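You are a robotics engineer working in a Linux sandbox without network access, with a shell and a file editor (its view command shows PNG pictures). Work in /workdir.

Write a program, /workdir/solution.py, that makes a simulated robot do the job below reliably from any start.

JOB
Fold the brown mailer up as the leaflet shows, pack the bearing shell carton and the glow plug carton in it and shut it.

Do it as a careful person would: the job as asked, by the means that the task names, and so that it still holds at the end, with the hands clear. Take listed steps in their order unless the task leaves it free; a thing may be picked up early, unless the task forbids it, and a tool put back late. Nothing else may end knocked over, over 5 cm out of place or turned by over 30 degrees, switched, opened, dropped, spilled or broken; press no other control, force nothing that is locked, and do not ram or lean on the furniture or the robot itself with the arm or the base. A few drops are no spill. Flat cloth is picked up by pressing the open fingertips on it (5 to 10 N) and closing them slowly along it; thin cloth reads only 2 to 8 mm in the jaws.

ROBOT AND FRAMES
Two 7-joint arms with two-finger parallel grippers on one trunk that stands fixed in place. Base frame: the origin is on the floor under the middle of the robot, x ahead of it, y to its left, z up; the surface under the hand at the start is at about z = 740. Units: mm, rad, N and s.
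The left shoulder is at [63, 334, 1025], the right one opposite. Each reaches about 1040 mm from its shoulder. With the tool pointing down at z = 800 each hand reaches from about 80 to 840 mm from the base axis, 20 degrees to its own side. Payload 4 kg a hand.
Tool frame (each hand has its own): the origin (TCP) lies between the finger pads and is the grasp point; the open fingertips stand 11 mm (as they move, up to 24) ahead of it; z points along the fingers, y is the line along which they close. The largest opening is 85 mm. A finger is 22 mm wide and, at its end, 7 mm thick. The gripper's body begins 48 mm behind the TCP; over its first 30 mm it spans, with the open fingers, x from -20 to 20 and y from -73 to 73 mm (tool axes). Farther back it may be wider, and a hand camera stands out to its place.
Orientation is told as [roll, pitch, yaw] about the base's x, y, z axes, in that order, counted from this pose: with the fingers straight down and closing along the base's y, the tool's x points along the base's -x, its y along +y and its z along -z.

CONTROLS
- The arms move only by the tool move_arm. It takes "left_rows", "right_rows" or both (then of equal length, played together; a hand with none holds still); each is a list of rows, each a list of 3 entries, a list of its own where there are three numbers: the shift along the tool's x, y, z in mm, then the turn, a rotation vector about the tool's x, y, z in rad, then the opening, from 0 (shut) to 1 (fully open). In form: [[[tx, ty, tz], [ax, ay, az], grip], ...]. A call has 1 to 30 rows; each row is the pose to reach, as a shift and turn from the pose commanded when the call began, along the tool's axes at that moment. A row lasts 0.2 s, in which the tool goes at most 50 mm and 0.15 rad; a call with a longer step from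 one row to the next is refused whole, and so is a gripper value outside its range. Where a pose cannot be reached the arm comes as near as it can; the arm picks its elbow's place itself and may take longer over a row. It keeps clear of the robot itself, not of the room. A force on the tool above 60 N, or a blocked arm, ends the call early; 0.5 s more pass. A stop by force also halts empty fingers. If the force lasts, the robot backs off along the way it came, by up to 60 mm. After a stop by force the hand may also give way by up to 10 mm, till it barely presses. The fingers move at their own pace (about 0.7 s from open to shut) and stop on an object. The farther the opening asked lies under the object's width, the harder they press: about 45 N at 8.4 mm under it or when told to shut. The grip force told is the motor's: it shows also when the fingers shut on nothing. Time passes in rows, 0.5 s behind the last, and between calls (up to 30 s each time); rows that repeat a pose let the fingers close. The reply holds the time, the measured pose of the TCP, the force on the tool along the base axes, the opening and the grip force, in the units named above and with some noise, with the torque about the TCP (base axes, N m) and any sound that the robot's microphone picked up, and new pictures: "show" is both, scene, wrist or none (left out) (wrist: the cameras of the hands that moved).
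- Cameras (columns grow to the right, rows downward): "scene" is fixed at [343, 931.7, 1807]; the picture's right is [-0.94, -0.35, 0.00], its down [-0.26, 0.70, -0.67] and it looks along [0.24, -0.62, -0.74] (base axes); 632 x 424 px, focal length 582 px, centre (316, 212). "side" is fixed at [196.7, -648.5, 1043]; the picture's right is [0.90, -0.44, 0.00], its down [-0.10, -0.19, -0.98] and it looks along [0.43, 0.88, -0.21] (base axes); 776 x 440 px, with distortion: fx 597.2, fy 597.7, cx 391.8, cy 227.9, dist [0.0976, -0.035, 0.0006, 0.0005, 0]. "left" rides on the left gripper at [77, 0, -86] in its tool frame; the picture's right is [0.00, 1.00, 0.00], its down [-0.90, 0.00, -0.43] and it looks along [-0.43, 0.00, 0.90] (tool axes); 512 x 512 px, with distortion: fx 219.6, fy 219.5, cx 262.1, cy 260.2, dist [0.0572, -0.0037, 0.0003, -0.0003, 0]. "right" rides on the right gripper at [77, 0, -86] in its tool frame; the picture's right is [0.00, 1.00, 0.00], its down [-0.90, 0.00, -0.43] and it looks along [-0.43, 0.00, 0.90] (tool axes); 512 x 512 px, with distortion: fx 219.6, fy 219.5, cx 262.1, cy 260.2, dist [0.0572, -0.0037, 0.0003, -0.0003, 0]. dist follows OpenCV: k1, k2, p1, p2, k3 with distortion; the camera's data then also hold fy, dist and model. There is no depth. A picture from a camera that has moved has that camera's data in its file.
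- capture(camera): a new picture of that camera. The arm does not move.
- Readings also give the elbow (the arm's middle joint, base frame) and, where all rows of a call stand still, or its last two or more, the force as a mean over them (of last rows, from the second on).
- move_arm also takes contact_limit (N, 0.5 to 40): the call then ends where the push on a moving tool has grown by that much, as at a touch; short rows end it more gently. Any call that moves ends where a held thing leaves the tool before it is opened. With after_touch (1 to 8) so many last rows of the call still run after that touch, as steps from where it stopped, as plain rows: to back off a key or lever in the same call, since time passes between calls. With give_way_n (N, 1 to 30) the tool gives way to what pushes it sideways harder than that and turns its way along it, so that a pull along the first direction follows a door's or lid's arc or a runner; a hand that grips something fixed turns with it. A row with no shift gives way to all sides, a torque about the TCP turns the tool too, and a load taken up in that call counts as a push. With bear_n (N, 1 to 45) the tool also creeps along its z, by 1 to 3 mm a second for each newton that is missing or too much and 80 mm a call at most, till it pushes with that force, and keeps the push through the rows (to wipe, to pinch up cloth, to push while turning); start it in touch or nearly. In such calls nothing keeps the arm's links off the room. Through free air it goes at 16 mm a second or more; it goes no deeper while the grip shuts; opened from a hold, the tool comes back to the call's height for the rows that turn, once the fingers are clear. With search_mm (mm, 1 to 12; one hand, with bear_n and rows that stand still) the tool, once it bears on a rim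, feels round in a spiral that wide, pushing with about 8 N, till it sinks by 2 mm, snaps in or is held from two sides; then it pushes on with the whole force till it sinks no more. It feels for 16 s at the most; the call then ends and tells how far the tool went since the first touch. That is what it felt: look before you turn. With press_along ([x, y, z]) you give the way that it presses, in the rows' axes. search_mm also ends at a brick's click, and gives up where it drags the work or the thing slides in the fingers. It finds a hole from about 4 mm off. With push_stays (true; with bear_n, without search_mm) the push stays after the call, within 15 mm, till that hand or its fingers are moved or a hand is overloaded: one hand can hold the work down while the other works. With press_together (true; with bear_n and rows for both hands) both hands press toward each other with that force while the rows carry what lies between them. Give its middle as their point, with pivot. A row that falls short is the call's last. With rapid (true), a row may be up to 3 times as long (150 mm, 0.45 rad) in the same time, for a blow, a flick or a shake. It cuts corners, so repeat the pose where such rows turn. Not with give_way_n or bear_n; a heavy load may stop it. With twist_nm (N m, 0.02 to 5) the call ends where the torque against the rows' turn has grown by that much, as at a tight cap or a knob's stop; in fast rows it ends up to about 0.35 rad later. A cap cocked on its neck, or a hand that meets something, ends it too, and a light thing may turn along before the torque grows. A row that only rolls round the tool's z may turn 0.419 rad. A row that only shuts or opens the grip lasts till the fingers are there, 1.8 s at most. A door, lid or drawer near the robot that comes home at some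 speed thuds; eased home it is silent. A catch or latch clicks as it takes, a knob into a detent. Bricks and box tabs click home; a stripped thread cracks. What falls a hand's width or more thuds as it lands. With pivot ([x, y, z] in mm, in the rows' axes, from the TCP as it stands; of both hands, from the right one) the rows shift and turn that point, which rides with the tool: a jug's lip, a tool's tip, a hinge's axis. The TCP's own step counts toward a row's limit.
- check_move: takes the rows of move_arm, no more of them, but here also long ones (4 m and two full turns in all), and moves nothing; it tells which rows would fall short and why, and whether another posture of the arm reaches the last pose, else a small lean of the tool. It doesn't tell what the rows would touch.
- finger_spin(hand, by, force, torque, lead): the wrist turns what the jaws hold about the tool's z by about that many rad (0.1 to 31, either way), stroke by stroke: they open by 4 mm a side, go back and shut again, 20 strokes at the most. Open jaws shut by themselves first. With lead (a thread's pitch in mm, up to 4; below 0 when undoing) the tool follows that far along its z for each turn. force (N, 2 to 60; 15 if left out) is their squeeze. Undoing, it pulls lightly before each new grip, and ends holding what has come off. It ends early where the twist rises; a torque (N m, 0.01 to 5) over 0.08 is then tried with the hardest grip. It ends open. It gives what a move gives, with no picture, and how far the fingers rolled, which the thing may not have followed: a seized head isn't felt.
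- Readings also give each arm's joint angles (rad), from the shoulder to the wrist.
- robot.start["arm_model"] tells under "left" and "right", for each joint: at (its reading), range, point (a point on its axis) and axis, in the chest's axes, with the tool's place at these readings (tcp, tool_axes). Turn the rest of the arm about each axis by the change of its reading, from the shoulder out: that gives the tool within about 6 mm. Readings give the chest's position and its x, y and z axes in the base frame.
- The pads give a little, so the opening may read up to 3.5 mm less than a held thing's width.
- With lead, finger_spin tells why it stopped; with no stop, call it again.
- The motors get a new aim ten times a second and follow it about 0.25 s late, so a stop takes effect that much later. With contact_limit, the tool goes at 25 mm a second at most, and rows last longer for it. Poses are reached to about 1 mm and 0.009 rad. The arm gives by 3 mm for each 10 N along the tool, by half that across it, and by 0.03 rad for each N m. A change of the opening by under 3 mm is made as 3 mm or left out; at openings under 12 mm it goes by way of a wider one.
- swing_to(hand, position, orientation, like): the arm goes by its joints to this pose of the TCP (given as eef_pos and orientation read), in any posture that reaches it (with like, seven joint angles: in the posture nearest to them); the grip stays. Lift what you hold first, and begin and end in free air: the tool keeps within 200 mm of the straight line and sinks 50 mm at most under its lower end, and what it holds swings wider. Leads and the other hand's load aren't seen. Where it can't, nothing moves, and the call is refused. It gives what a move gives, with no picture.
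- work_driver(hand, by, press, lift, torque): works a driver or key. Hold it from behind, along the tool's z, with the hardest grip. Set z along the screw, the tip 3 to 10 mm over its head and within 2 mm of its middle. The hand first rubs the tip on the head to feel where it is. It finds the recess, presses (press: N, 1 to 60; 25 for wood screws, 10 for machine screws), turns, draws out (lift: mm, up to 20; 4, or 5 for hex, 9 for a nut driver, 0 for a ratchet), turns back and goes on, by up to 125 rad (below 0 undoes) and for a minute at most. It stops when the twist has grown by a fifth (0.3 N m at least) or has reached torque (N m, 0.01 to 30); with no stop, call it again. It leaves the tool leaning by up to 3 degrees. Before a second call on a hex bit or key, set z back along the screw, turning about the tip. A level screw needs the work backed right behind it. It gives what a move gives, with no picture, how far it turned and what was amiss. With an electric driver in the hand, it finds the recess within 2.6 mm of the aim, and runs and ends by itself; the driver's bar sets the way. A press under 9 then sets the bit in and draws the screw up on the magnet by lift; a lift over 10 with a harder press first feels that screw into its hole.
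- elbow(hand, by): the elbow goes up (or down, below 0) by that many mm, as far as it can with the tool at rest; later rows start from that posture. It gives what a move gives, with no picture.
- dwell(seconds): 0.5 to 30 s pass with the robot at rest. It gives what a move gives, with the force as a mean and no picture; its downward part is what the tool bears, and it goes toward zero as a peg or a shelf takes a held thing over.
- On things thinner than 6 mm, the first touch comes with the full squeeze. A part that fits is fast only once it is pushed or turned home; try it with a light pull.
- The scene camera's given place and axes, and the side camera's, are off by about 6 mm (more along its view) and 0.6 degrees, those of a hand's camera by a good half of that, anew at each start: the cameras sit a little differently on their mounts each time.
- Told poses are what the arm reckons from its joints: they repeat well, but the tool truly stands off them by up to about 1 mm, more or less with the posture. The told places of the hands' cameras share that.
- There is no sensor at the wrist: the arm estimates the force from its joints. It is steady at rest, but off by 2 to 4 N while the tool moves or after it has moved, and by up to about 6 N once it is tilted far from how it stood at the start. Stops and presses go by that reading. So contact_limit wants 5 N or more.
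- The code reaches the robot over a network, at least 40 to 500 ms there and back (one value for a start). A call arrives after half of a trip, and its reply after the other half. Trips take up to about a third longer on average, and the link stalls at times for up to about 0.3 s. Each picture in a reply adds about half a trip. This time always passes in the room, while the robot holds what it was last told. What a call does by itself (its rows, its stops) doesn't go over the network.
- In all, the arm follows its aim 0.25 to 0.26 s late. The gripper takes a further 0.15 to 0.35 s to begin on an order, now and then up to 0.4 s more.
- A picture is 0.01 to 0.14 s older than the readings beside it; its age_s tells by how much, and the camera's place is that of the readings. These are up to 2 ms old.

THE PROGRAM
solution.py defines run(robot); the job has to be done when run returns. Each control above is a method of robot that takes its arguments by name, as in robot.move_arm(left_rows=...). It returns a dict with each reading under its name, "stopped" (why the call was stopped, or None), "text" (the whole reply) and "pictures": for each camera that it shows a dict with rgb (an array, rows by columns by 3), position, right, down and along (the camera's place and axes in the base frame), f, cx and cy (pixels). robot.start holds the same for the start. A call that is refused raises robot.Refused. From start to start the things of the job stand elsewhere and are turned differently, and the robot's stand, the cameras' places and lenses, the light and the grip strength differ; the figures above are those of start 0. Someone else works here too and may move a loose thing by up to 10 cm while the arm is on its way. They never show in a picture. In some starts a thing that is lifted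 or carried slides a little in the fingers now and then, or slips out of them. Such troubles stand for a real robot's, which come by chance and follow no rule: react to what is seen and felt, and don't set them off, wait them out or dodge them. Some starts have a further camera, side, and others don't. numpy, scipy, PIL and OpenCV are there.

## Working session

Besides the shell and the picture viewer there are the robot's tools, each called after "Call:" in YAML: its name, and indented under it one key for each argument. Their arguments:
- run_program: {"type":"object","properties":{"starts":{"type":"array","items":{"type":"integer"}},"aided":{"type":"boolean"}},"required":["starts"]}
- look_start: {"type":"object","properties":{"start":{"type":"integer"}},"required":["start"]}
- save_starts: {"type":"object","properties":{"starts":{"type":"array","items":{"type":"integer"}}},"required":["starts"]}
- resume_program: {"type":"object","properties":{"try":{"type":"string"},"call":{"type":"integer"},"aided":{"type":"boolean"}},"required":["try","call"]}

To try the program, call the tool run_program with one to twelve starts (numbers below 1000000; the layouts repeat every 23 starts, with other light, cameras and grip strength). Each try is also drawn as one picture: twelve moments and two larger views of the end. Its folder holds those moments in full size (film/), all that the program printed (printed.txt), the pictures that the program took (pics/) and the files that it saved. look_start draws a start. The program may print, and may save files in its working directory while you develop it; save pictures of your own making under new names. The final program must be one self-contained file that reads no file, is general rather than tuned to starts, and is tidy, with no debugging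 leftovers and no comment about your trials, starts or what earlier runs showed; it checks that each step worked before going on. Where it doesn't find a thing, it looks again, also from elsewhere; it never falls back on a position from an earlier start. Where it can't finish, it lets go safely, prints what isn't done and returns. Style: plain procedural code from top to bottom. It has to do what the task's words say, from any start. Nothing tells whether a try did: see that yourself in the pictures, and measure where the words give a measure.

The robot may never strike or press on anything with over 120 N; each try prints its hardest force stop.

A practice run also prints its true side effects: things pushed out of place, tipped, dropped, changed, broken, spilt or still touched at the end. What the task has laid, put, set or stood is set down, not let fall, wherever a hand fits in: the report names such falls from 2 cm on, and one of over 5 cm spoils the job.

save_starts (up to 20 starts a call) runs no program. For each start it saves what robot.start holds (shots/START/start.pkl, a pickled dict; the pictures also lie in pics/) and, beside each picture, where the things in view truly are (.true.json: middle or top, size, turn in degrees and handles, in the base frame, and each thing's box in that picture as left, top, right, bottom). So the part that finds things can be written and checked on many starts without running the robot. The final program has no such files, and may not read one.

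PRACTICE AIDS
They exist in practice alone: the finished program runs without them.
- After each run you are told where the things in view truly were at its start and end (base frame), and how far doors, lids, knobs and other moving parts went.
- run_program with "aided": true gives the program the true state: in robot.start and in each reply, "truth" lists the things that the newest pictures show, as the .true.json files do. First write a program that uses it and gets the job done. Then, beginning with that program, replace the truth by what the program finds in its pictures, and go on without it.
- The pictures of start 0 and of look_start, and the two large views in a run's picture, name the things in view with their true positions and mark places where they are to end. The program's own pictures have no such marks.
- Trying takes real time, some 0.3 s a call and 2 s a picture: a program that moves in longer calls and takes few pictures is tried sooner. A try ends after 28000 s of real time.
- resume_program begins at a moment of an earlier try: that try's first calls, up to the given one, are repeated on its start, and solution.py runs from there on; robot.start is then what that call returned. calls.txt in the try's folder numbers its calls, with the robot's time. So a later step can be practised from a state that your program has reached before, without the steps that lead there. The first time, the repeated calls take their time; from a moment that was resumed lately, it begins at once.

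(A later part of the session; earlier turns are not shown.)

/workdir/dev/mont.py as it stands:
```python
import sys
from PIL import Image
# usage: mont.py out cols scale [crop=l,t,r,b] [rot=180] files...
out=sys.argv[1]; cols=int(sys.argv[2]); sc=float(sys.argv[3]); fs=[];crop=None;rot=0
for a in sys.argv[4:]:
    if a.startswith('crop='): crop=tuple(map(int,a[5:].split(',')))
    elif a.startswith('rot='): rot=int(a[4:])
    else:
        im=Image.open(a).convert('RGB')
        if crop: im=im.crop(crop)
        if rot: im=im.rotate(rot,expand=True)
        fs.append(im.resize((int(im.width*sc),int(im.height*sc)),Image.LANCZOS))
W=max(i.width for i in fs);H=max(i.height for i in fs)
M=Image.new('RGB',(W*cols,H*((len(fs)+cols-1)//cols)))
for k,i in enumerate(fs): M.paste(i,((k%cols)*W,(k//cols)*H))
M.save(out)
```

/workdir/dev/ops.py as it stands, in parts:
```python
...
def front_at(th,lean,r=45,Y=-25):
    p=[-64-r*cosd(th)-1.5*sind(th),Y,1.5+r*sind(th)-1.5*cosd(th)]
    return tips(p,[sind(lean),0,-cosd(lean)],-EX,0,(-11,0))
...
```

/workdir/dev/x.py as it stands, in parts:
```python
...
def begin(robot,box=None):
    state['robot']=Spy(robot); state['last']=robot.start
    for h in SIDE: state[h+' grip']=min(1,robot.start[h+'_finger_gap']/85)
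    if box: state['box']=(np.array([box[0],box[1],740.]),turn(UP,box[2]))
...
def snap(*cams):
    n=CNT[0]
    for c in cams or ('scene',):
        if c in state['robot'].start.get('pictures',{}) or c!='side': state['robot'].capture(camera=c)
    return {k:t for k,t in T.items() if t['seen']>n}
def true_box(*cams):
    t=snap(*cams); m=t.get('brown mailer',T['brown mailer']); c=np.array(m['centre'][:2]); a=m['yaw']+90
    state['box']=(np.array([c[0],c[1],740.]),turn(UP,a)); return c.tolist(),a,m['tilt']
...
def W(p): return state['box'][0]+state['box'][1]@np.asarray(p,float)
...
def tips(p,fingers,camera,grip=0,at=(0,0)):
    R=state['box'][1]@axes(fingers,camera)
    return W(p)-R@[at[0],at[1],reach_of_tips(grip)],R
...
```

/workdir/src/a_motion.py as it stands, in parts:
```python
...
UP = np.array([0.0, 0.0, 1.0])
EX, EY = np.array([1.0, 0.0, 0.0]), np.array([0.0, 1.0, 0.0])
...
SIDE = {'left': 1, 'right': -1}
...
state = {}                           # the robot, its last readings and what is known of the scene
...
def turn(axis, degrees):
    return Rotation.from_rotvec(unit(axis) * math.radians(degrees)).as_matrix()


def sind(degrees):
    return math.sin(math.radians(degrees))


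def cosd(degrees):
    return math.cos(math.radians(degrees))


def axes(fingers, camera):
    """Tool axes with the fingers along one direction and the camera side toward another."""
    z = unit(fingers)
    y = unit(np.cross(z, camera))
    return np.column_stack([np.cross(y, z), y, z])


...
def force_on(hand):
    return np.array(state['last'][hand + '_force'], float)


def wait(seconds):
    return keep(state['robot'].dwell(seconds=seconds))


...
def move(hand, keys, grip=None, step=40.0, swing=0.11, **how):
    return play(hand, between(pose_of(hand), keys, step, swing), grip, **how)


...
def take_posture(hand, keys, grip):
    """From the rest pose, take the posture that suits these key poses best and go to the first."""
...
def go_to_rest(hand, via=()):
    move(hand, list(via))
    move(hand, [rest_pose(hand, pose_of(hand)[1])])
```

Call:
run_program:
  starts: [14,37,16,6]
  aided: true

```text
start 14: the program ran to its end; ended at 81 s after 56 calls; force stops 0; side effects: none; picture: runs/018_start14/film.png
truly, at the start (base frame, mm): brown mailer middle [458.0, 59.0, 741.0], turned -81.0 degrees; bearing shell carton middle [620.0, -166.0, 750.0], turned -162.0 degrees; brown mailer inside top [462.0, 60.0, 743.0], turned -81.0 degrees; glow plug carton middle [434.0, 416.0, 751.0], turned 26.0 degrees; brown mailer right inner wall middle [490.0, -150.0, 741.0], turned to 0.0 degrees (shut 90.0, open 0.0); brown mailer right wall top middle [484.0, -114.0, 741.0], turned to 0.0 degrees (shut 90.0, open 0.0); brown mailer right outer wall middle [479.0, -77.0, 741.0], turned to 0.0 degrees (shut 90.0, open 0.0); brown mailer right back ear middle [573.0, -54.0, 741.0], turned to 0.0 degrees (shut 90.0, open 0.0); brown mailer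 right front ear middle [382.0, -83.0, 741.0], turned to -0.0 degrees (shut 90.0, open 0.0); brown mailer left inner wall middle [427.0, 268.0, 741.0], turned to 0.0 degrees (shut 90.0, open 0.0); brown mailer left wall top middle [432.0, 232.0, 741.0], turned to 0.0 degrees (shut 90.0, open 0.0); brown mailer left outer wall middle [438.0, 195.0, 741.0], turned to 0.0 degrees (shut 90.0, open 0.0); brown mailer left back ear middle [535.0, 201.0, 741.0], turned to 0.0 degrees (shut 90.0, open 0.0); brown mailer right lid wing middle [669.0, -28.0, 741.0], turned to 0.0 degrees (shut 90.0, open 0.0); brown mailer left front ear middle [344.0, 172.0, 741.0], turned to -0.0 degrees (shut 90.0, open 0.0); brown mailer back wall middle [556.0, 74.0, 741.0], turned to -0.0 degrees (shut 90.0, open 0.0)
truly, at the end (base frame, mm): brown mailer middle [455.0, 60.0, 742.0], turned -82.0 degrees; bearing shell carton middle [620.0, -166.0, 750.0], turned -162.0 degrees; brown mailer inside top [459.0, 60.0, 743.0], turned -82.0 degrees; glow plug carton middle [434.0, 416.0, 751.0], turned 26.0 degrees; brown mailer front wall middle [382.0, 49.0, 774.0], turned to 73.3 degrees (shut 90.0, open 0.0); brown mailer back wall middle [552.0, 74.0, 741.0], turned to 0.0 degrees (shut 90.0, open 0.0); brown mailer right front ear middle [400.0, -78.0, 773.0], turned to -1.1 degrees (shut 90.0, open 0.0); brown mailer right outer wall middle [475.0, -76.0, 741.0], turned to -0.0 degrees (shut 90.0, open 0.0); brown mailer left front ear middle [363.0, 176.0, 773.0], turned to -1.1 degrees (shut 90.0, open 0.0); brown mailer right back ear middle [569.0, -53.0, 742.0], turned to 0.0 degrees (shut 90.0, open 0.0); brown mailer left outer wall middle [435.0, 196.0, 742.0], turned to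 0.0 degrees (shut 90.0, open 0.0); brown mailer right wall top middle [480.0, -113.0, 741.0], turned to 0.0 degrees (shut 90.0, open 0.0); brown mailer left back ear middle [532.0, 201.0, 742.0], turned to 0.0 degrees (shut 90.0, open 0.0); brown mailer lid middle [647.0, 88.0, 742.0], turned to 0.0 degrees (shut 90.0, open 0.0); brown mailer left wall top middle [430.0, 233.0, 742.0], turned to 0.0 degrees (shut 90.0, open 0.0); brown mailer right inner wall middle [486.0, -150.0, 741.0], turned to 0.0 degrees (shut 90.0, open 0.0)
truly, parts that move: brown mailer right inner wall turns from 90 (shut) to 0 (open) degrees: 0 at the start, 0 to 0 on the way, 0 at the end; brown mailer right wall top turns from 90 (shut) to 0 (open) degrees: 0 at the start, 0 to 0 on the way, 0 at the end; brown mailer right outer wall turns from 90 (shut) to 0 (open) degrees: 0 at the start, 0 to 0 on the way, -0 at the end; brown mailer right back ear turns from 90 (shut) to 0 (open) degrees: 0 at the start, 0 to 0 on the way, 0 at the end; brown mailer right front ear turns from 90 (shut) to 0 (open) degrees: -0 at the start, -7.1 to -0 on the way, -1.1 at the end; brown mailer left inner wall turns from 90 (shut) to 0 (open) degrees: 0 at the start, 0 to 0 on the way, 0 at the end; brown mailer left wall top turns from 90 (shut) to 0 (open) degrees: 0 at the start, 0 to 0 on the way, 0 at the end; brown mailer left outer wall turns from 90 (shut) to 0 (open) degrees: 0 at the start, 0 to 0 on the way, 0 at the end
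([458.0, 59.0], 9.0, 0)
pried 44.1
20.5/5.4 18.5/5.0 18.5/5.0 15.6/4.9 15.5/4.8 13.3/4.6 11.9/4.4 8.9/3.7 7.2/4.2 6.0/3.7 4.5/3.7 4.4/3.7 0.3/0.4 -> 23.5
free 23.5
over 138.4 [-7.2 -1.7  3.8]
rest 73.4

start 37: the program ran to its end; ended at 89 s after 56 calls; force stops 0; side effects: none; picture: runs/018_start37/film.png
truly, at the start (base frame, mm): brown mailer middle [458.0, 59.0, 741.0], turned -81.0 degrees; bearing shell carton middle [620.0, -166.0, 750.0], turned -162.0 degrees; brown mailer inside top [462.0, 60.0, 743.0], turned -81.0 degrees; glow plug carton middle [434.0, 417.0, 751.0], turned 26.0 degrees; brown mailer left inner wall middle [427.0, 269.0, 741.0], turned to 0.0 degrees (shut 90.0, open 0.0); brown mailer left wall top middle [432.0, 232.0, 741.0], turned to 0.0 degrees (shut 90.0, open 0.0); brown mailer right back ear middle [573.0, -54.0, 741.0], turned to 0.0 degrees (shut 90.0, open 0.0); brown mailer right wall top middle [484.0, -114.0, 741.0], turned to 0.0 degrees (shut 90.0, open 0.0); brown mailer right outer wall middle [479.0, -77.0, 741.0], turned to 0.0 degrees (shut 90.0, open 0.0); brown mailer left back ear middle [535.0, 201.0, 741.0], turned to 0.0 degrees (shut 90.0, open 0.0); brown mailer right inner wall middle [490.0, -150.0, 741.0], turned to 0.0 degrees (shut 90.0, open 0.0); brown mailer left outer wall middle [438.0, 195.0, 741.0], turned to 0.0 degrees (shut 90.0, open 0.0); brown mailer left lid wing middle [634.0, 204.0, 741.0], turned to 0.0 degrees (shut 90.0, open 0.0); brown mailer right lid wing middle [669.0, -28.0, 741.0], turned to 0.0 degrees (shut 90.0, open 0.0); brown mailer right front ear middle [382.0, -82.0, 741.0], turned to -0.0 degrees (shut 90.0, open 0.0); brown mailer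 back wall middle [556.0, 74.0, 741.0], turned to -0.0 degrees (shut 90.0, open 0.0)
truly, at the end (base frame, mm): brown mailer middle [455.0, 60.0, 742.0], turned -82.0 degrees; bearing shell carton middle [620.0, -166.0, 750.0], turned -162.0 degrees; brown mailer inside top [459.0, 60.0, 743.0], turned -82.0 degrees; glow plug carton middle [434.0, 417.0, 751.0], turned 26.0 degrees; brown mailer front wall middle [383.0, 49.0, 774.0], turned to 74.7 degrees (shut 90.0, open 0.0); brown mailer back wall middle [552.0, 74.0, 742.0], turned to 0.0 degrees (shut 90.0, open 0.0); brown mailer right front ear middle [401.0, -79.0, 773.0], turned to -0.9 degrees (shut 90.0, open 0.0); brown mailer right outer wall middle [475.0, -76.0, 742.0], turned to 0.0 degrees (shut 90.0, open 0.0); brown mailer left front ear middle [363.0, 176.0, 773.0], turned to -0.9 degrees (shut 90.0, open 0.0); brown mailer right back ear middle [569.0, -54.0, 742.0], turned to 0.0 degrees (shut 90.0, open 0.0); brown mailer left outer wall middle [434.0, 196.0, 742.0], turned to -0.0 degrees (shut 90.0, open 0.0); brown mailer right wall top middle [480.0, -113.0, 742.0], turned to 0.0 degrees (shut 90.0, open 0.0); brown mailer left back ear middle [531.0, 201.0, 742.0], turned to 0.0 degrees (shut 90.0, open 0.0); brown mailer lid middle [647.0, 88.0, 742.0], turned to -0.0 degrees (shut 90.0, open 0.0); brown mailer left wall top middle [429.0, 232.0, 741.0], turned to 0.0 degrees (shut 90.0, open 0.0); brown mailer right inner wall middle [486.0, -150.0, 742.0], turned to 0.0 degrees (shut 90.0, open 0.0)
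truly, parts that move: brown mailer left inner wall turns from 90 (shut) to 0 (open) degrees: 0 at the start, 0 to 0 on the way, 0 at the end; brown mailer left wall top turns from 90 (shut) to 0 (open) degrees: 0 at the start, 0 to 0 on the way, 0 at the end; brown mailer right back ear turns from 90 (shut) to 0 (open) degrees: 0 at the start, 0 to 0 on the way, 0 at the end; brown mailer right wall top turns from 90 (shut) to 0 (open) degrees: 0 at the start, 0 to 0 on the way, 0 at the end; brown mailer right outer wall turns from 90 (shut) to 0 (open) degrees: 0 at the start, 0 to 0 on the way, 0 at the end; brown mailer left back ear turns from 90 (shut) to 0 (open) degrees: 0 at the start, 0 to 0 on the way, 0 at the end; brown mailer right inner wall turns from 90 (shut) to 0 (open) degrees: 0 at the start, 0 to 0 on the way, 0 at the end; brown mailer left outer wall turns from 90 (shut) to 0 (open) degrees: 0 at the start, 0 to 0 on the way, -0 at the end
([458.0, 59.0], 9.0, 0)
pried 44.3
20.3/5.2 18.7/4.8 17.3/4.6 14.6/4.2 14.7/4.3 11.5/4.5 11.6/4.6 8.6/4.5 8.6/4.5 7.1/4.2 6.1/3.4 4.9/3.5 0.9/0.6 -> 23.5
free 23.5
over 138.3 [-5.8 -2.2  7.1]
rest 74.8

start 16: the program ran to its end; ended at 100 s after 56 calls; force stops 0; side effects: none; picture: runs/018_start16/film.png
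truly, at the start (base frame, mm): brown mailer middle [460.0, 72.0, 741.0], turned -83.0 degrees; bearing shell carton middle [412.0, -279.0, 750.0], turned -42.0 degrees; brown mailer inside top [464.0, 73.0, 743.0], turned -83.0 degrees; glow plug carton middle [649.0, 287.0, 751.0], turned 33.0 degrees; brown mailer right inner wall middle [484.0, -138.0, 741.0], turned to 0.0 degrees (shut 90.0, open 0.0); brown mailer right wall top middle [480.0, -101.0, 741.0], turned to 0.0 degrees (shut 90.0, open 0.0); brown mailer right outer wall middle [476.0, -64.0, 741.0], turned to 0.0 degrees (shut 90.0, open 0.0); brown mailer left wall top middle [440.0, 246.0, 741.0], turned to 0.0 degrees (shut 90.0, open 0.0); brown mailer left inner wall middle [436.0, 283.0, 741.0], turned to 0.0 degrees (shut 90.0, open 0.0); brown mailer left outer wall middle [444.0, 209.0, 741.0], turned to 0.0 degrees (shut 90.0, open 0.0); brown mailer right back ear middle [571.0, -45.0, 741.0], turned to 0.0 degrees (shut 90.0, open 0.0); brown mailer left back ear middle [541.0, 211.0, 741.0], turned to 0.0 degrees (shut 90.0, open 0.0); brown mailer right front ear middle [379.0, -67.0, 741.0], turned to -0.0 degrees (shut 90.0, open 0.0); brown mailer left front ear middle [349.0, 189.0, 741.0], turned to -0.0 degrees (shut 90.0, open 0.0); brown mailer left lid wing middle [641.0, 211.0, 741.0], turned to 0.0 degrees (shut 90.0, open 0.0); brown mailer right lid wing middle [667.0, -22.0, 741.0], turned to 0.0 degrees (shut 90.0, open 0.0)
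truly, at the end (base frame, mm): brown mailer middle [457.0, 73.0, 742.0], turned -84.0 degrees; bearing shell carton middle [412.0, -279.0, 750.0], turned -42.0 degrees; brown mailer inside top [461.0, 73.0, 743.0], turned -84.0 degrees; glow plug carton middle [649.0, 287.0, 751.0], turned 33.0 degrees; brown mailer front wall middle [385.0, 65.0, 774.0], turned to 76.2 degrees (shut 90.0, open 0.0); brown mailer back wall middle [554.0, 84.0, 742.0], turned to 0.0 degrees (shut 90.0, open 0.0); brown mailer right front ear middle [400.0, -63.0, 773.0], turned to -1.0 degrees (shut 90.0, open 0.0); brown mailer right outer wall middle [472.0, -64.0, 742.0], turned to 0.0 degrees (shut 90.0, open 0.0); brown mailer left front ear middle [371.0, 193.0, 773.0], turned to -1.0 degrees (shut 90.0, open 0.0); brown mailer right back ear middle [567.0, -44.0, 742.0], turned to 0.0 degrees (shut 90.0, open 0.0); brown mailer left outer wall middle [441.0, 209.0, 742.0], turned to 0.0 degrees (shut 90.0, open 0.0); brown mailer right wall top middle [477.0, -101.0, 742.0], turned to -0.0 degrees (shut 90.0, open 0.0); brown mailer left back ear middle [538.0, 212.0, 742.0], turned to 0.0 degrees (shut 90.0, open 0.0); brown mailer lid middle [650.0, 95.0, 742.0], turned to -0.0 degrees (shut 90.0, open 0.0); brown mailer left wall top middle [437.0, 247.0, 742.0], turned to 0.0 degrees (shut 90.0, open 0.0); brown mailer right inner wall middle [481.0, -137.0, 742.0], turned to -0.0 degrees (shut 90.0, open 0.0)
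truly, parts that move: brown mailer right inner wall turns from 90 (shut) to 0 (open) degrees: 0 at the start, 0 to 0 on the way, -0 at the end; brown mailer right wall top turns from 90 (shut) to 0 (open) degrees: 0 at the start, 0 to 0 on the way, -0 at the end; brown mailer right outer wall turns from 90 (shut) to 0 (open) degrees: 0 at the start, 0 to 0 on the way, 0 at the end; brown mailer left wall top turns from 90 (shut) to 0 (open) degrees: 0 at the start, 0 to 0 on the way, 0 at the end; brown mailer left inner wall turns from 90 (shut) to 0 (open) degrees: 0 at the start, 0 to 0 on the way, 0 at the end; brown mailer left outer wall turns from 90 (shut) to 0 (open) degrees: 0 at the start, 0 to 0 on the way, 0 at the end; brown mailer right back ear turns from 90 (shut) to 0 (open) degrees: 0 at the start, 0 to 0 on the way, 0 at the end; brown mailer left back ear turns from 90 (shut) to 0 (open) degrees: 0 at the start, 0 to 0 on the way, 0 at the end
([460.0, 72.0], 7.0, 0)
pried 44.4
19.2/3.8 17.9/3.5 16.4/3.5 16.3/3.3 13.1/3.2 13.0/3.2 10.2/2.4 9.8/2.3 8.4/2.9 6.9/2.6 5.2/2.8 4.1/2.1 0.4/-0.8 -> 23.5
free 23.5
over 138.7 [-7.1 -0.7  5.6]
rest 76.3

start 6: the program ran to its end; ended at 96 s after 58 calls; force stops 0; side effects: none; picture: runs/018_start6/film.png
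truly, at the start (base frame, mm): brown mailer middle [501.0, 14.0, 741.0], turned -104.0 degrees; bearing shell carton middle [423.0, -357.0, 750.0], turned 4.0 degrees; brown mailer inside top [505.0, 13.0, 743.0], turned -104.0 degrees; glow plug carton middle [567.0, 432.0, 751.0], turned -157.0 degrees; brown mailer left inner wall middle [554.0, 219.0, 741.0], turned to 0.0 degrees (shut 90.0, open 0.0); brown mailer left wall top middle [545.0, 184.0, 741.0], turned to 0.0 degrees (shut 90.0, open 0.0); brown mailer left front ear middle [440.0, 163.0, 741.0], turned to -0.0 degrees (shut 90.0, open 0.0); brown mailer left outer wall middle [536.0, 147.0, 741.0], turned to 0.0 degrees (shut 90.0, open 0.0); brown mailer right wall top middle [458.0, -155.0, 741.0], turned to 0.0 degrees (shut 90.0, open 0.0); brown mailer right outer wall middle [467.0, -119.0, 741.0], turned to 0.0 degrees (shut 90.0, open 0.0); brown mailer right inner wall middle [448.0, -191.0, 741.0], turned to 0.0 degrees (shut 90.0, open 0.0); brown mailer right front ear middle [376.0, -86.0, 741.0], turned to -0.0 degrees (shut 90.0, open 0.0); brown mailer right back ear middle [563.0, -135.0, 741.0], turned to 0.0 degrees (shut 90.0, open 0.0); brown mailer left back ear middle [627.0, 115.0, 741.0], turned to 0.0 degrees (shut 90.0, open 0.0); brown mailer front wall middle [407.0, 39.0, 741.0], turned to 0.0 degrees (shut 90.0, open 0.0); brown mailer back wall middle [596.0, -10.0, 741.0], turned to -0.0 degrees (shut 90.0, open 0.0)
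truly, at the end (base frame, mm): brown mailer middle [495.0, 17.0, 742.0], turned -105.0 degrees; bearing shell carton middle [423.0, -357.0, 750.0], turned 4.0 degrees; brown mailer inside top [499.0, 16.0, 743.0], turned -105.0 degrees; glow plug carton middle [567.0, 432.0, 751.0], turned -157.0 degrees; brown mailer front wall middle [424.0, 37.0, 774.0], turned to 73.8 degrees (shut 90.0, open 0.0); brown mailer back wall middle [590.0, -8.0, 742.0], turned to -0.0 degrees (shut 90.0, open 0.0); brown mailer right front ear middle [390.0, -87.0, 773.0], turned to -1.1 degrees (shut 90.0, open 0.0); brown mailer right outer wall middle [459.0, -115.0, 742.0], turned to 0.0 degrees (shut 90.0, open 0.0); brown mailer left front ear middle [458.0, 161.0, 773.0], turned to -1.1 degrees (shut 90.0, open 0.0); brown mailer right back ear middle [554.0, -132.0, 742.0], turned to 0.0 degrees (shut 90.0, open 0.0); brown mailer left outer wall middle [531.0, 150.0, 742.0], turned to 0.0 degrees (shut 90.0, open 0.0); brown mailer right wall top middle [449.0, -151.0, 742.0], turned to 0.0 degrees (shut 90.0, open 0.0); brown mailer left back ear middle [622.0, 116.0, 742.0], turned to 0.2 degrees (shut 90.0, open 0.0); brown mailer lid middle [682.0, -34.0, 742.0], turned to -0.0 degrees (shut 90.0, open 0.0); brown mailer left wall top middle [541.0, 186.0, 742.0], turned to -0.0 degrees (shut 90.0, open 0.0); brown mailer right inner wall middle [439.0, -187.0, 742.0], turned to 0.0 degrees (shut 90.0, open 0.0)
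truly, parts that move: brown mailer left inner wall turns from 90 (shut) to 0 (open) degrees: 0 at the start, 0 to 0 on the way, 0 at the end; brown mailer left wall top turns from 90 (shut) to 0 (open) degrees: 0 at the start, 0 to 0 on the way, -0 at the end; brown mailer left front ear turns from 90 (shut) to 0 (open) degrees: -0 at the start, -6.4 to -0 on the way, -1.1 at the end; brown mailer left outer wall turns from 90 (shut) to 0 (open) degrees: 0 at the start, 0 to 0 on the way, 0 at the end; brown mailer right wall top turns from 90 (shut) to 0 (open) degrees: 0 at the start, 0 to 0 on the way, 0 at the end; brown mailer right outer wall turns from 90 (shut) to 0 (open) degrees: 0 at the start, 0 to 0 on the way, 0 at the end; brown mailer right inner wall turns from 90 (shut) to 0 (open) degrees: 0 at the start, 0 to 0 on the way, 0 at the end; brown mailer right front ear turns from 90 (shut) to 0 (open) degrees: -0 at the start, -6.4 to -0 on the way, -1.1 at the end
([501.0, 14.0], -14.0, 0)
pried 43.4
23.8/3.1 20.2/4.9 20.2/4.9 18.9/4.7 16.8/4.6 15.5/4.3 14.2/4.1 12.8/4.6 11.4/4.4 9.8/3.5 8.4/3.8 7.4/3.3 7.2/3.4 1.0/1.2 -> 23.6
free 23.6
over 138.0 [-5.2 -1.1  6.4]
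rest 74.0
```

```bash
cd /workdir && grep -n "" runs/018_start14/calls.txt | sed -n '44,58p' | cut -c1-100; cat > dev/e10.py <<'E'
def fw():
    for c in ('right','scene','side','left'):
        t=snap(c)
        if 'front wall' in t: return t['front wall']['now']
def run(robot):
    begin(robot,(455,60,8))
    move('right',[tips([-160,-25,3],[.5,0,-1],-EX,0,(11,0)),tips([-125,-25,8],[.5,0,-1],-EX,0,(-11,0))]+[front_at(t,25,55) for t in (20,35,50)],step=8)
    for over,secs in ((115,1),(115,2),(115,4),(115,8),(115,16),(115,30),(130,2),(130,4),(130,8)):
        move('right',[front_at(t,20) for t in np.linspace(70,over,5)],step=15); wait(secs); a=fw()
        move('right',[front_at(t,20) for t in np.linspace(over,45,5)],step=15)
        print(over,secs,a,'->',fw(),state['last']['t'])
E
./mk dev/ops.py dev/e10.py
```

```text
44:44 63.5 s dwell
45:45 64.2 s move_arm
46:46 65.3 s dwell
47:47 65.4 s capture
48:48 66.4 s move_arm
49:49 66.4 s capture
50:50 73.1 s move_arm
51:51 74.2 s dwell
52:52 74.2 s capture
53:53 76.7 s move_arm
54:54 76.8 s capture
55:55 78.4 s move_arm
56:56 80.7 s move_arm
ok
```

Call:
resume_program:
  try: "018_start14"
  call: 49
  aided: true

```text
start 14: the program ran to its end; ended at 185 s after 46 calls; force stops 0; side effects: spares is still touched; picture: runs/019_start14/film.png
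truly, at the start (base frame, mm): brown mailer middle [458.0, 59.0, 741.0], turned -81.0 degrees; bearing shell carton middle [620.0, -166.0, 750.0], turned -162.0 degrees; brown mailer inside top [462.0, 60.0, 743.0], turned -81.0 degrees; glow plug carton middle [434.0, 416.0, 751.0], turned 26.0 degrees; brown mailer right inner wall middle [490.0, -150.0, 741.0], turned to 0.0 degrees (shut 90.0, open 0.0); brown mailer right wall top middle [484.0, -114.0, 741.0], turned to 0.0 degrees (shut 90.0, open 0.0); brown mailer right outer wall middle [479.0, -77.0, 741.0], turned to 0.0 degrees (shut 90.0, open 0.0); brown mailer right back ear middle [573.0, -54.0, 741.0], turned to 0.0 degrees (shut 90.0, open 0.0); brown mailer right front ear middle [382.0, -83.0, 741.0], turned to -0.0 degrees (shut 90.0, open 0.0); brown mailer left inner wall middle [427.0, 268.0, 741.0], turned to 0.0 degrees (shut 90.0, open 0.0); brown mailer left wall top middle [432.0, 232.0, 741.0], turned to 0.0 degrees (shut 90.0, open 0.0); brown mailer left outer wall middle [438.0, 195.0, 741.0], turned to 0.0 degrees (shut 90.0, open 0.0); brown mailer left back ear middle [535.0, 201.0, 741.0], turned to 0.0 degrees (shut 90.0, open 0.0); brown mailer right lid wing middle [669.0, -28.0, 741.0], turned to 0.0 degrees (shut 90.0, open 0.0); brown mailer left front ear middle [344.0, 172.0, 741.0], turned to -0.0 degrees (shut 90.0, open 0.0); brown mailer back wall middle [556.0, 74.0, 741.0], turned to -0.0 degrees (shut 90.0, open 0.0)
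truly, at the end (base frame, mm): brown mailer middle [458.0, 59.0, 741.0], turned -81.0 degrees; bearing shell carton middle [620.0, -166.0, 750.0], turned -162.0 degrees; brown mailer inside top [462.0, 59.0, 743.0], turned -81.0 degrees; glow plug carton middle [434.0, 416.0, 751.0], turned 26.0 degrees; brown mailer front wall middle [385.0, 48.0, 774.0], turned to 74.2 degrees (shut 90.0, open 0.0); brown mailer back wall middle [555.0, 73.0, 741.0], turned to 0.0 degrees (shut 90.0, open 0.0); brown mailer right front ear middle [405.0, -80.0, 773.0], turned to 0.0 degrees (shut 90.0, open 0.0); brown mailer right outer wall middle [478.0, -77.0, 741.0], turned to 0.0 degrees (shut 90.0, open 0.0); brown mailer right back ear middle [572.0, -54.0, 741.0], turned to 0.0 degrees (shut 90.0, open 0.0); brown mailer left outer wall middle [437.0, 195.0, 741.0], turned to 0.0 degrees (shut 90.0, open 0.0); brown mailer left front ear middle [366.0, 175.0, 773.0], turned to 0.0 degrees (shut 90.0, open 0.0); brown mailer right wall top middle [484.0, -114.0, 742.0], turned to -0.0 degrees (shut 90.0, open 0.0); brown mailer left back ear middle [534.0, 200.0, 741.0], turned to 0.0 degrees (shut 90.0, open 0.0); brown mailer lid middle [650.0, 88.0, 741.0], turned to -0.0 degrees (shut 90.0, open 0.0); brown mailer left wall top middle [431.0, 231.0, 742.0], turned to -0.0 degrees (shut 90.0, open 0.0); brown mailer right inner wall middle [489.0, -151.0, 742.0], turned to -0.0 degrees (shut 90.0, open 0.0)
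truly, parts that move: brown mailer right inner wall turns from 90 (shut) to 0 (open) degrees: 0 at the start, 0 to 0 on the way, -0 at the end; brown mailer right wall top turns from 90 (shut) to 0 (open) degrees: 0 at the start, 0 to 0 on the way, -0 at the end; brown mailer right outer wall turns from 90 (shut) to 0 (open) degrees: 0 at the start, 0 to 0 on the way, 0 at the end; brown mailer right back ear turns from 90 (shut) to 0 (open) degrees: 0 at the start, 0 to 0 on the way, 0 at the end; brown mailer right front ear turns from 90 (shut) to 0 (open) degrees: -0 at the start, -0 to -0 on the way, 0 at the end; brown mailer left inner wall turns from 90 (shut) to 0 (open) degrees: 0 at the start, 0 to 0 on the way, 0 at the end; brown mailer left wall top turns from 90 (shut) to 0 (open) degrees: 0 at the start, 0 to 0 on the way, -0 at the end; brown mailer left outer wall turns from 90 (shut) to 0 (open) degrees: 0 at the start, 0 to 0 on the way, 0 at the end
115 1 110.2 -> 58.3 75.2
115 2 109.9 -> 62.3 81.4
115 4 108.7 -> 62.9 89.5
115 8 110.4 -> 64.6 101.6
115 16 110.1 -> 64.6 121.7
115 30 109.7 -> 64.6 155.8
130 2 125.1 -> 71.4 162.8
130 4 125.2 -> 73.2 171.7
130 8 126.0 -> 74.2 184.6
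```

```bash
cd /workdir
cat > dev/e11.py <<'E'
def fw():
    for c in ('right','scene','side','left'):
        t=snap(c)
        if 'front wall' in t: return t['front wall']['now']
def run(robot):
    begin(robot,(458,59,9))
    for over,secs in ((155,6),(163,6)):
        move('right',[front_at(t,20) for t in np.linspace(70,over,7)],step=15); wait(secs); a=fw(); f=(state['box'][1].T@force_on('right')).round(1)
        move('right',[front_at(t,20) for t in np.linspace(over,55,7)],step=15)
        print(over,secs,a,f,'->',fw())
    def inner(th,r=50): return tips([-64-r*cosd(th)+1.5*sind(th),-25,1.5+r*sind(th)+1.5*cosd(th)],[.2,0,-1],-EX,0,(11,0))
    move('right',[tips([-110,-25,90],[.2,0,-1],-EX),tips([-30,-25,90],[.2,0,-1],-EX),inner(110)],step=15)
    for back in (70,50,30,10):
        move('right',[inner(t) for t in np.linspace(100,back,5)],step=15); wait(6); a=fw()
        move('right',[inner(t) for t in np.linspace(back,110,5)],step=15)
        print(back,a,'->',fw())
E
./mk dev/ops.py dev/e11.py
```

```text
ok
```

Call:
resume_program:
  try: "019_start14"
  call: 60
  aided: true

```text
start 14: the program ran to its end; ended at 150 s after 31 calls; force stops 0; side effects: spares is still touched; picture: runs/020_start14/film.png
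truly, at the start (base frame, mm): brown mailer middle [458.0, 59.0, 741.0], turned -81.0 degrees; bearing shell carton middle [620.0, -166.0, 750.0], turned -162.0 degrees; brown mailer inside top [462.0, 60.0, 743.0], turned -81.0 degrees; glow plug carton middle [434.0, 416.0, 751.0], turned 26.0 degrees; brown mailer right inner wall middle [490.0, -150.0, 741.0], turned to 0.0 degrees (shut 90.0, open 0.0); brown mailer right wall top middle [484.0, -114.0, 741.0], turned to 0.0 degrees (shut 90.0, open 0.0); brown mailer right outer wall middle [479.0, -77.0, 741.0], turned to 0.0 degrees (shut 90.0, open 0.0); brown mailer right back ear middle [573.0, -54.0, 741.0], turned to 0.0 degrees (shut 90.0, open 0.0); brown mailer right front ear middle [382.0, -83.0, 741.0], turned to -0.0 degrees (shut 90.0, open 0.0); brown mailer left inner wall middle [427.0, 268.0, 741.0], turned to 0.0 degrees (shut 90.0, open 0.0); brown mailer left wall top middle [432.0, 232.0, 741.0], turned to 0.0 degrees (shut 90.0, open 0.0); brown mailer left outer wall middle [438.0, 195.0, 741.0], turned to 0.0 degrees (shut 90.0, open 0.0); brown mailer left back ear middle [535.0, 201.0, 741.0], turned to 0.0 degrees (shut 90.0, open 0.0); brown mailer right lid wing middle [669.0, -28.0, 741.0], turned to 0.0 degrees (shut 90.0, open 0.0); brown mailer left front ear middle [344.0, 172.0, 741.0], turned to -0.0 degrees (shut 90.0, open 0.0); brown mailer back wall middle [556.0, 74.0, 741.0], turned to -0.0 degrees (shut 90.0, open 0.0)
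truly, at the end (base frame, mm): brown mailer middle [446.0, 55.0, 741.0], turned -80.0 degrees; bearing shell carton middle [620.0, -166.0, 750.0], turned -162.0 degrees; brown mailer inside top [450.0, 56.0, 743.0], turned -80.0 degrees; glow plug carton middle [434.0, 416.0, 751.0], turned 26.0 degrees; brown mailer front wall middle [357.0, 40.0, 762.0], turned to 38.2 degrees (shut 90.0, open 0.0); brown mailer back wall middle [543.0, 71.0, 741.0], turned to 0.0 degrees (shut 90.0, open 0.0); brown mailer right outer wall middle [469.0, -81.0, 742.0], turned to 0.2 degrees (shut 90.0, open 0.0); brown mailer right front ear middle [378.0, -87.0, 760.0], turned to -3.3 degrees (shut 90.0, open 0.0); brown mailer right back ear middle [563.0, -56.0, 742.0], turned to 0.2 degrees (shut 90.0, open 0.0); brown mailer left outer wall middle [424.0, 191.0, 742.0], turned to 0.2 degrees (shut 90.0, open 0.0); brown mailer right wall top middle [476.0, -117.0, 742.0], turned to -0.0 degrees (shut 90.0, open 0.0); brown mailer left back ear middle [520.0, 198.0, 742.0], turned to 0.0 degrees (shut 90.0, open 0.0); brown mailer left front ear middle [336.0, 167.0, 760.0], turned to -3.3 degrees (shut 90.0, open 0.0); brown mailer lid middle [638.0, 87.0, 741.0], turned to -0.0 degrees (shut 90.0, open 0.0); brown mailer left wall top middle [417.0, 227.0, 742.0], turned to -0.0 degrees (shut 90.0, open 0.0); brown mailer right inner wall middle [482.0, -154.0, 742.0], turned to -0.0 degrees (shut 90.0, open 0.0)
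truly, parts that move: brown mailer right inner wall turns from 90 (shut) to 0 (open) degrees: 0 at the start, 0 to 0 on the way, -0 at the end; brown mailer right wall top turns from 90 (shut) to 0 (open) degrees: 0 at the start, 0 to 0 on the way, -0 at the end; brown mailer right outer wall turns from 90 (shut) to 0 (open) degrees: 0 at the start, 0 to 0.2 on the way, 0.2 at the end; brown mailer right back ear turns from 90 (shut) to 0 (open) degrees: 0 at the start, 0 to 0.2 on the way, 0.2 at the end; brown mailer right front ear turns from 90 (shut) to 0 (open) degrees: -0 at the start, -67.4 to -0 on the way, -3.3 at the end; brown mailer left inner wall turns from 90 (shut) to 0 (open) degrees: 0 at the start, 0 to 0 on the way, 0 at the end; brown mailer left wall top turns from 90 (shut) to 0 (open) degrees: 0 at the start, 0 to 0 on the way, -0 at the end; brown mailer left outer wall turns from 90 (shut) to 0 (open) degrees: 0 at the start, 0 to 0.2 on the way, 0.2 at the end
155 6 146.9 [-8.  -1.9  8.8] -> 86.0
163 6 157.8 [-5.8 -1.1  7.6] -> 93.5
70 80.2 -> 80.8
50 69.1 -> 77.9
30 40.5 -> 65.2
10 14.1 -> 38.2
```

```bash
cd /workdir
cat > dev/e12.py <<'E'
def view(c,up):
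    R=state['box'][1]@axes(-UP,up)@turn(EY,20)
    return W(c)-R@[77,0,-86],R
def run(robot):
    begin(robot); print(true_box('scene'))
    for h in SIDE: go_to_rest(h)
    ks=[view(c,EX) for c in ([190,110,150],[250,70,150],[260,0,190],[100,130,150],[0,210,150],[-100,120,150],[-100,0,170],[0,0,300],[90,0,420])]
    take_posture('left',ks,1)
    for k in ks:
        move('left',[k]); wait(.5); snap('left')
E
./mk dev/ops.py dev/e12.py
```

```text
ok
```

Call:
run_program:
  starts: [14]
  aided: true

```text
start 14: the program ran to its end; ended at 40 s after 32 calls; force stops 0; side effects: none; picture: runs/021_start14/film.png
truly, at the start (base frame, mm): brown mailer middle [458.0, 59.0, 741.0], turned -81.0 degrees; bearing shell carton middle [620.0, -166.0, 750.0], turned -162.0 degrees; brown mailer inside top [462.0, 60.0, 743.0], turned -81.0 degrees; glow plug carton middle [434.0, 416.0, 751.0], turned 26.0 degrees; brown mailer right inner wall middle [490.0, -150.0, 741.0], turned to 0.0 degrees (shut 90.0, open 0.0); brown mailer right wall top middle [484.0, -114.0, 741.0], turned to 0.0 degrees (shut 90.0, open 0.0); brown mailer right outer wall middle [479.0, -77.0, 741.0], turned to 0.0 degrees (shut 90.0, open 0.0); brown mailer right back ear middle [573.0, -54.0, 741.0], turned to 0.0 degrees (shut 90.0, open 0.0); brown mailer right front ear middle [382.0, -83.0, 741.0], turned to -0.0 degrees (shut 90.0, open 0.0); brown mailer left inner wall middle [427.0, 268.0, 741.0], turned to 0.0 degrees (shut 90.0, open 0.0); brown mailer left wall top middle [432.0, 232.0, 741.0], turned to 0.0 degrees (shut 90.0, open 0.0); brown mailer left outer wall middle [438.0, 195.0, 741.0], turned to 0.0 degrees (shut 90.0, open 0.0);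 brown mailer left back ear middle [535.0, 201.0, 741.0], turned to 0.0 degrees (shut 90.0, open 0.0); brown mailer right lid wing middle [669.0, -28.0, 741.0], turned to 0.0 degrees (shut 90.0, open 0.0); brown mailer left front ear middle [344.0, 172.0, 741.0], turned to -0.0 degrees (shut 90.0, open 0.0); brown mailer back wall middle [556.0, 74.0, 741.0], turned to -0.0 degrees (shut 90.0, open 0.0)
truly, at the end (base frame, mm): brown mailer middle [458.0, 59.0, 741.0], turned -81.0 degrees; bearing shell carton middle [620.0, -166.0, 750.0], turned -162.0 degrees; brown mailer inside top [462.0, 60.0, 743.0], turned -81.0 degrees; glow plug carton middle [434.0, 416.0, 751.0], turned 26.0 degrees; brown mailer back wall middle [556.0, 74.0, 741.0], turned to -0.0 degrees (shut 90.0, open 0.0); brown mailer left back ear middle [535.0, 201.0, 741.0], turned to 0.0 degrees (shut 90.0, open 0.0); brown mailer right back ear middle [573.0, -54.0, 741.0], turned to 0.0 degrees (shut 90.0, open 0.0); brown mailer front wall middle [362.0, 45.0, 741.0], turned to 0.0 degrees (shut 90.0, open 0.0); brown mailer left outer wall middle [438.0, 195.0, 741.0], turned to 0.0 degrees (shut 90.0, open 0.0); brown mailer right outer wall middle [479.0, -77.0, 741.0], turned to 0.0 degrees (shut 90.0, open 0.0); brown mailer lid middle [651.0, 88.0, 741.0], turned to -0.0 degrees (shut 90.0, open 0.0); brown mailer left wall top middle [432.0, 232.0, 741.0], turned to 0.0 degrees (shut 90.0, open 0.0); brown mailer right wall top middle [484.0, -114.0, 741.0], turned to 0.0 degrees (shut 90.0, open 0.0); brown mailer left lid wing middle [634.0, 204.0, 741.0], turned to 0.0 degrees (shut 90.0, open 0.0); brown mailer right lid wing middle [669.0, -28.0, 741.0], turned to 0.0 degrees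 (shut 90.0, open 0.0); brown mailer left front ear middle [344.0, 172.0, 741.0], turned to -0.0 degrees (shut 90.0, open 0.0)
truly, parts that move: brown mailer right inner wall turns from 90 (shut) to 0 (open) degrees: 0 at the start, 0 to 0 on the way, 0 at the end; brown mailer right wall top turns from 90 (shut) to 0 (open) degrees: 0 at the start, 0 to 0 on the way, 0 at the end; brown mailer right outer wall turns from 90 (shut) to 0 (open) degrees: 0 at the start, 0 to 0 on the way, 0 at the end; brown mailer right back ear turns from 90 (shut) to 0 (open) degrees: 0 at the start, 0 to 0 on the way, 0 at the end; brown mailer right front ear turns from 90 (shut) to 0 (open) degrees: -0 at the start, -0 to -0 on the way, -0 at the end; brown mailer left inner wall turns from 90 (shut) to 0 (open) degrees: 0 at the start, 0 to 0 on the way, 0 at the end; brown mailer left wall top turns from 90 (shut) to 0 (open) degrees: 0 at the start, 0 to 0 on the way, 0 at the end; brown mailer left outer wall turns from 90 (shut) to 0 (open) degrees: 0 at the start, 0 to 0 on the way, 0 at the end
([458.0, 59.0], 9.0, 0)
! 21 left hand out of reach, approached as far as the arm can: row 2 (row 2: joint 4 at its end (1 is at the shoulder); short by 12.0 mm and 0.0 rad)
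```

```bash
cd /workdir && python dev/mont.py pics/a.png 3 0.7 $(ls runs/021_start14/pics/*left.png | tail -9)
```

```text
(no output)
```

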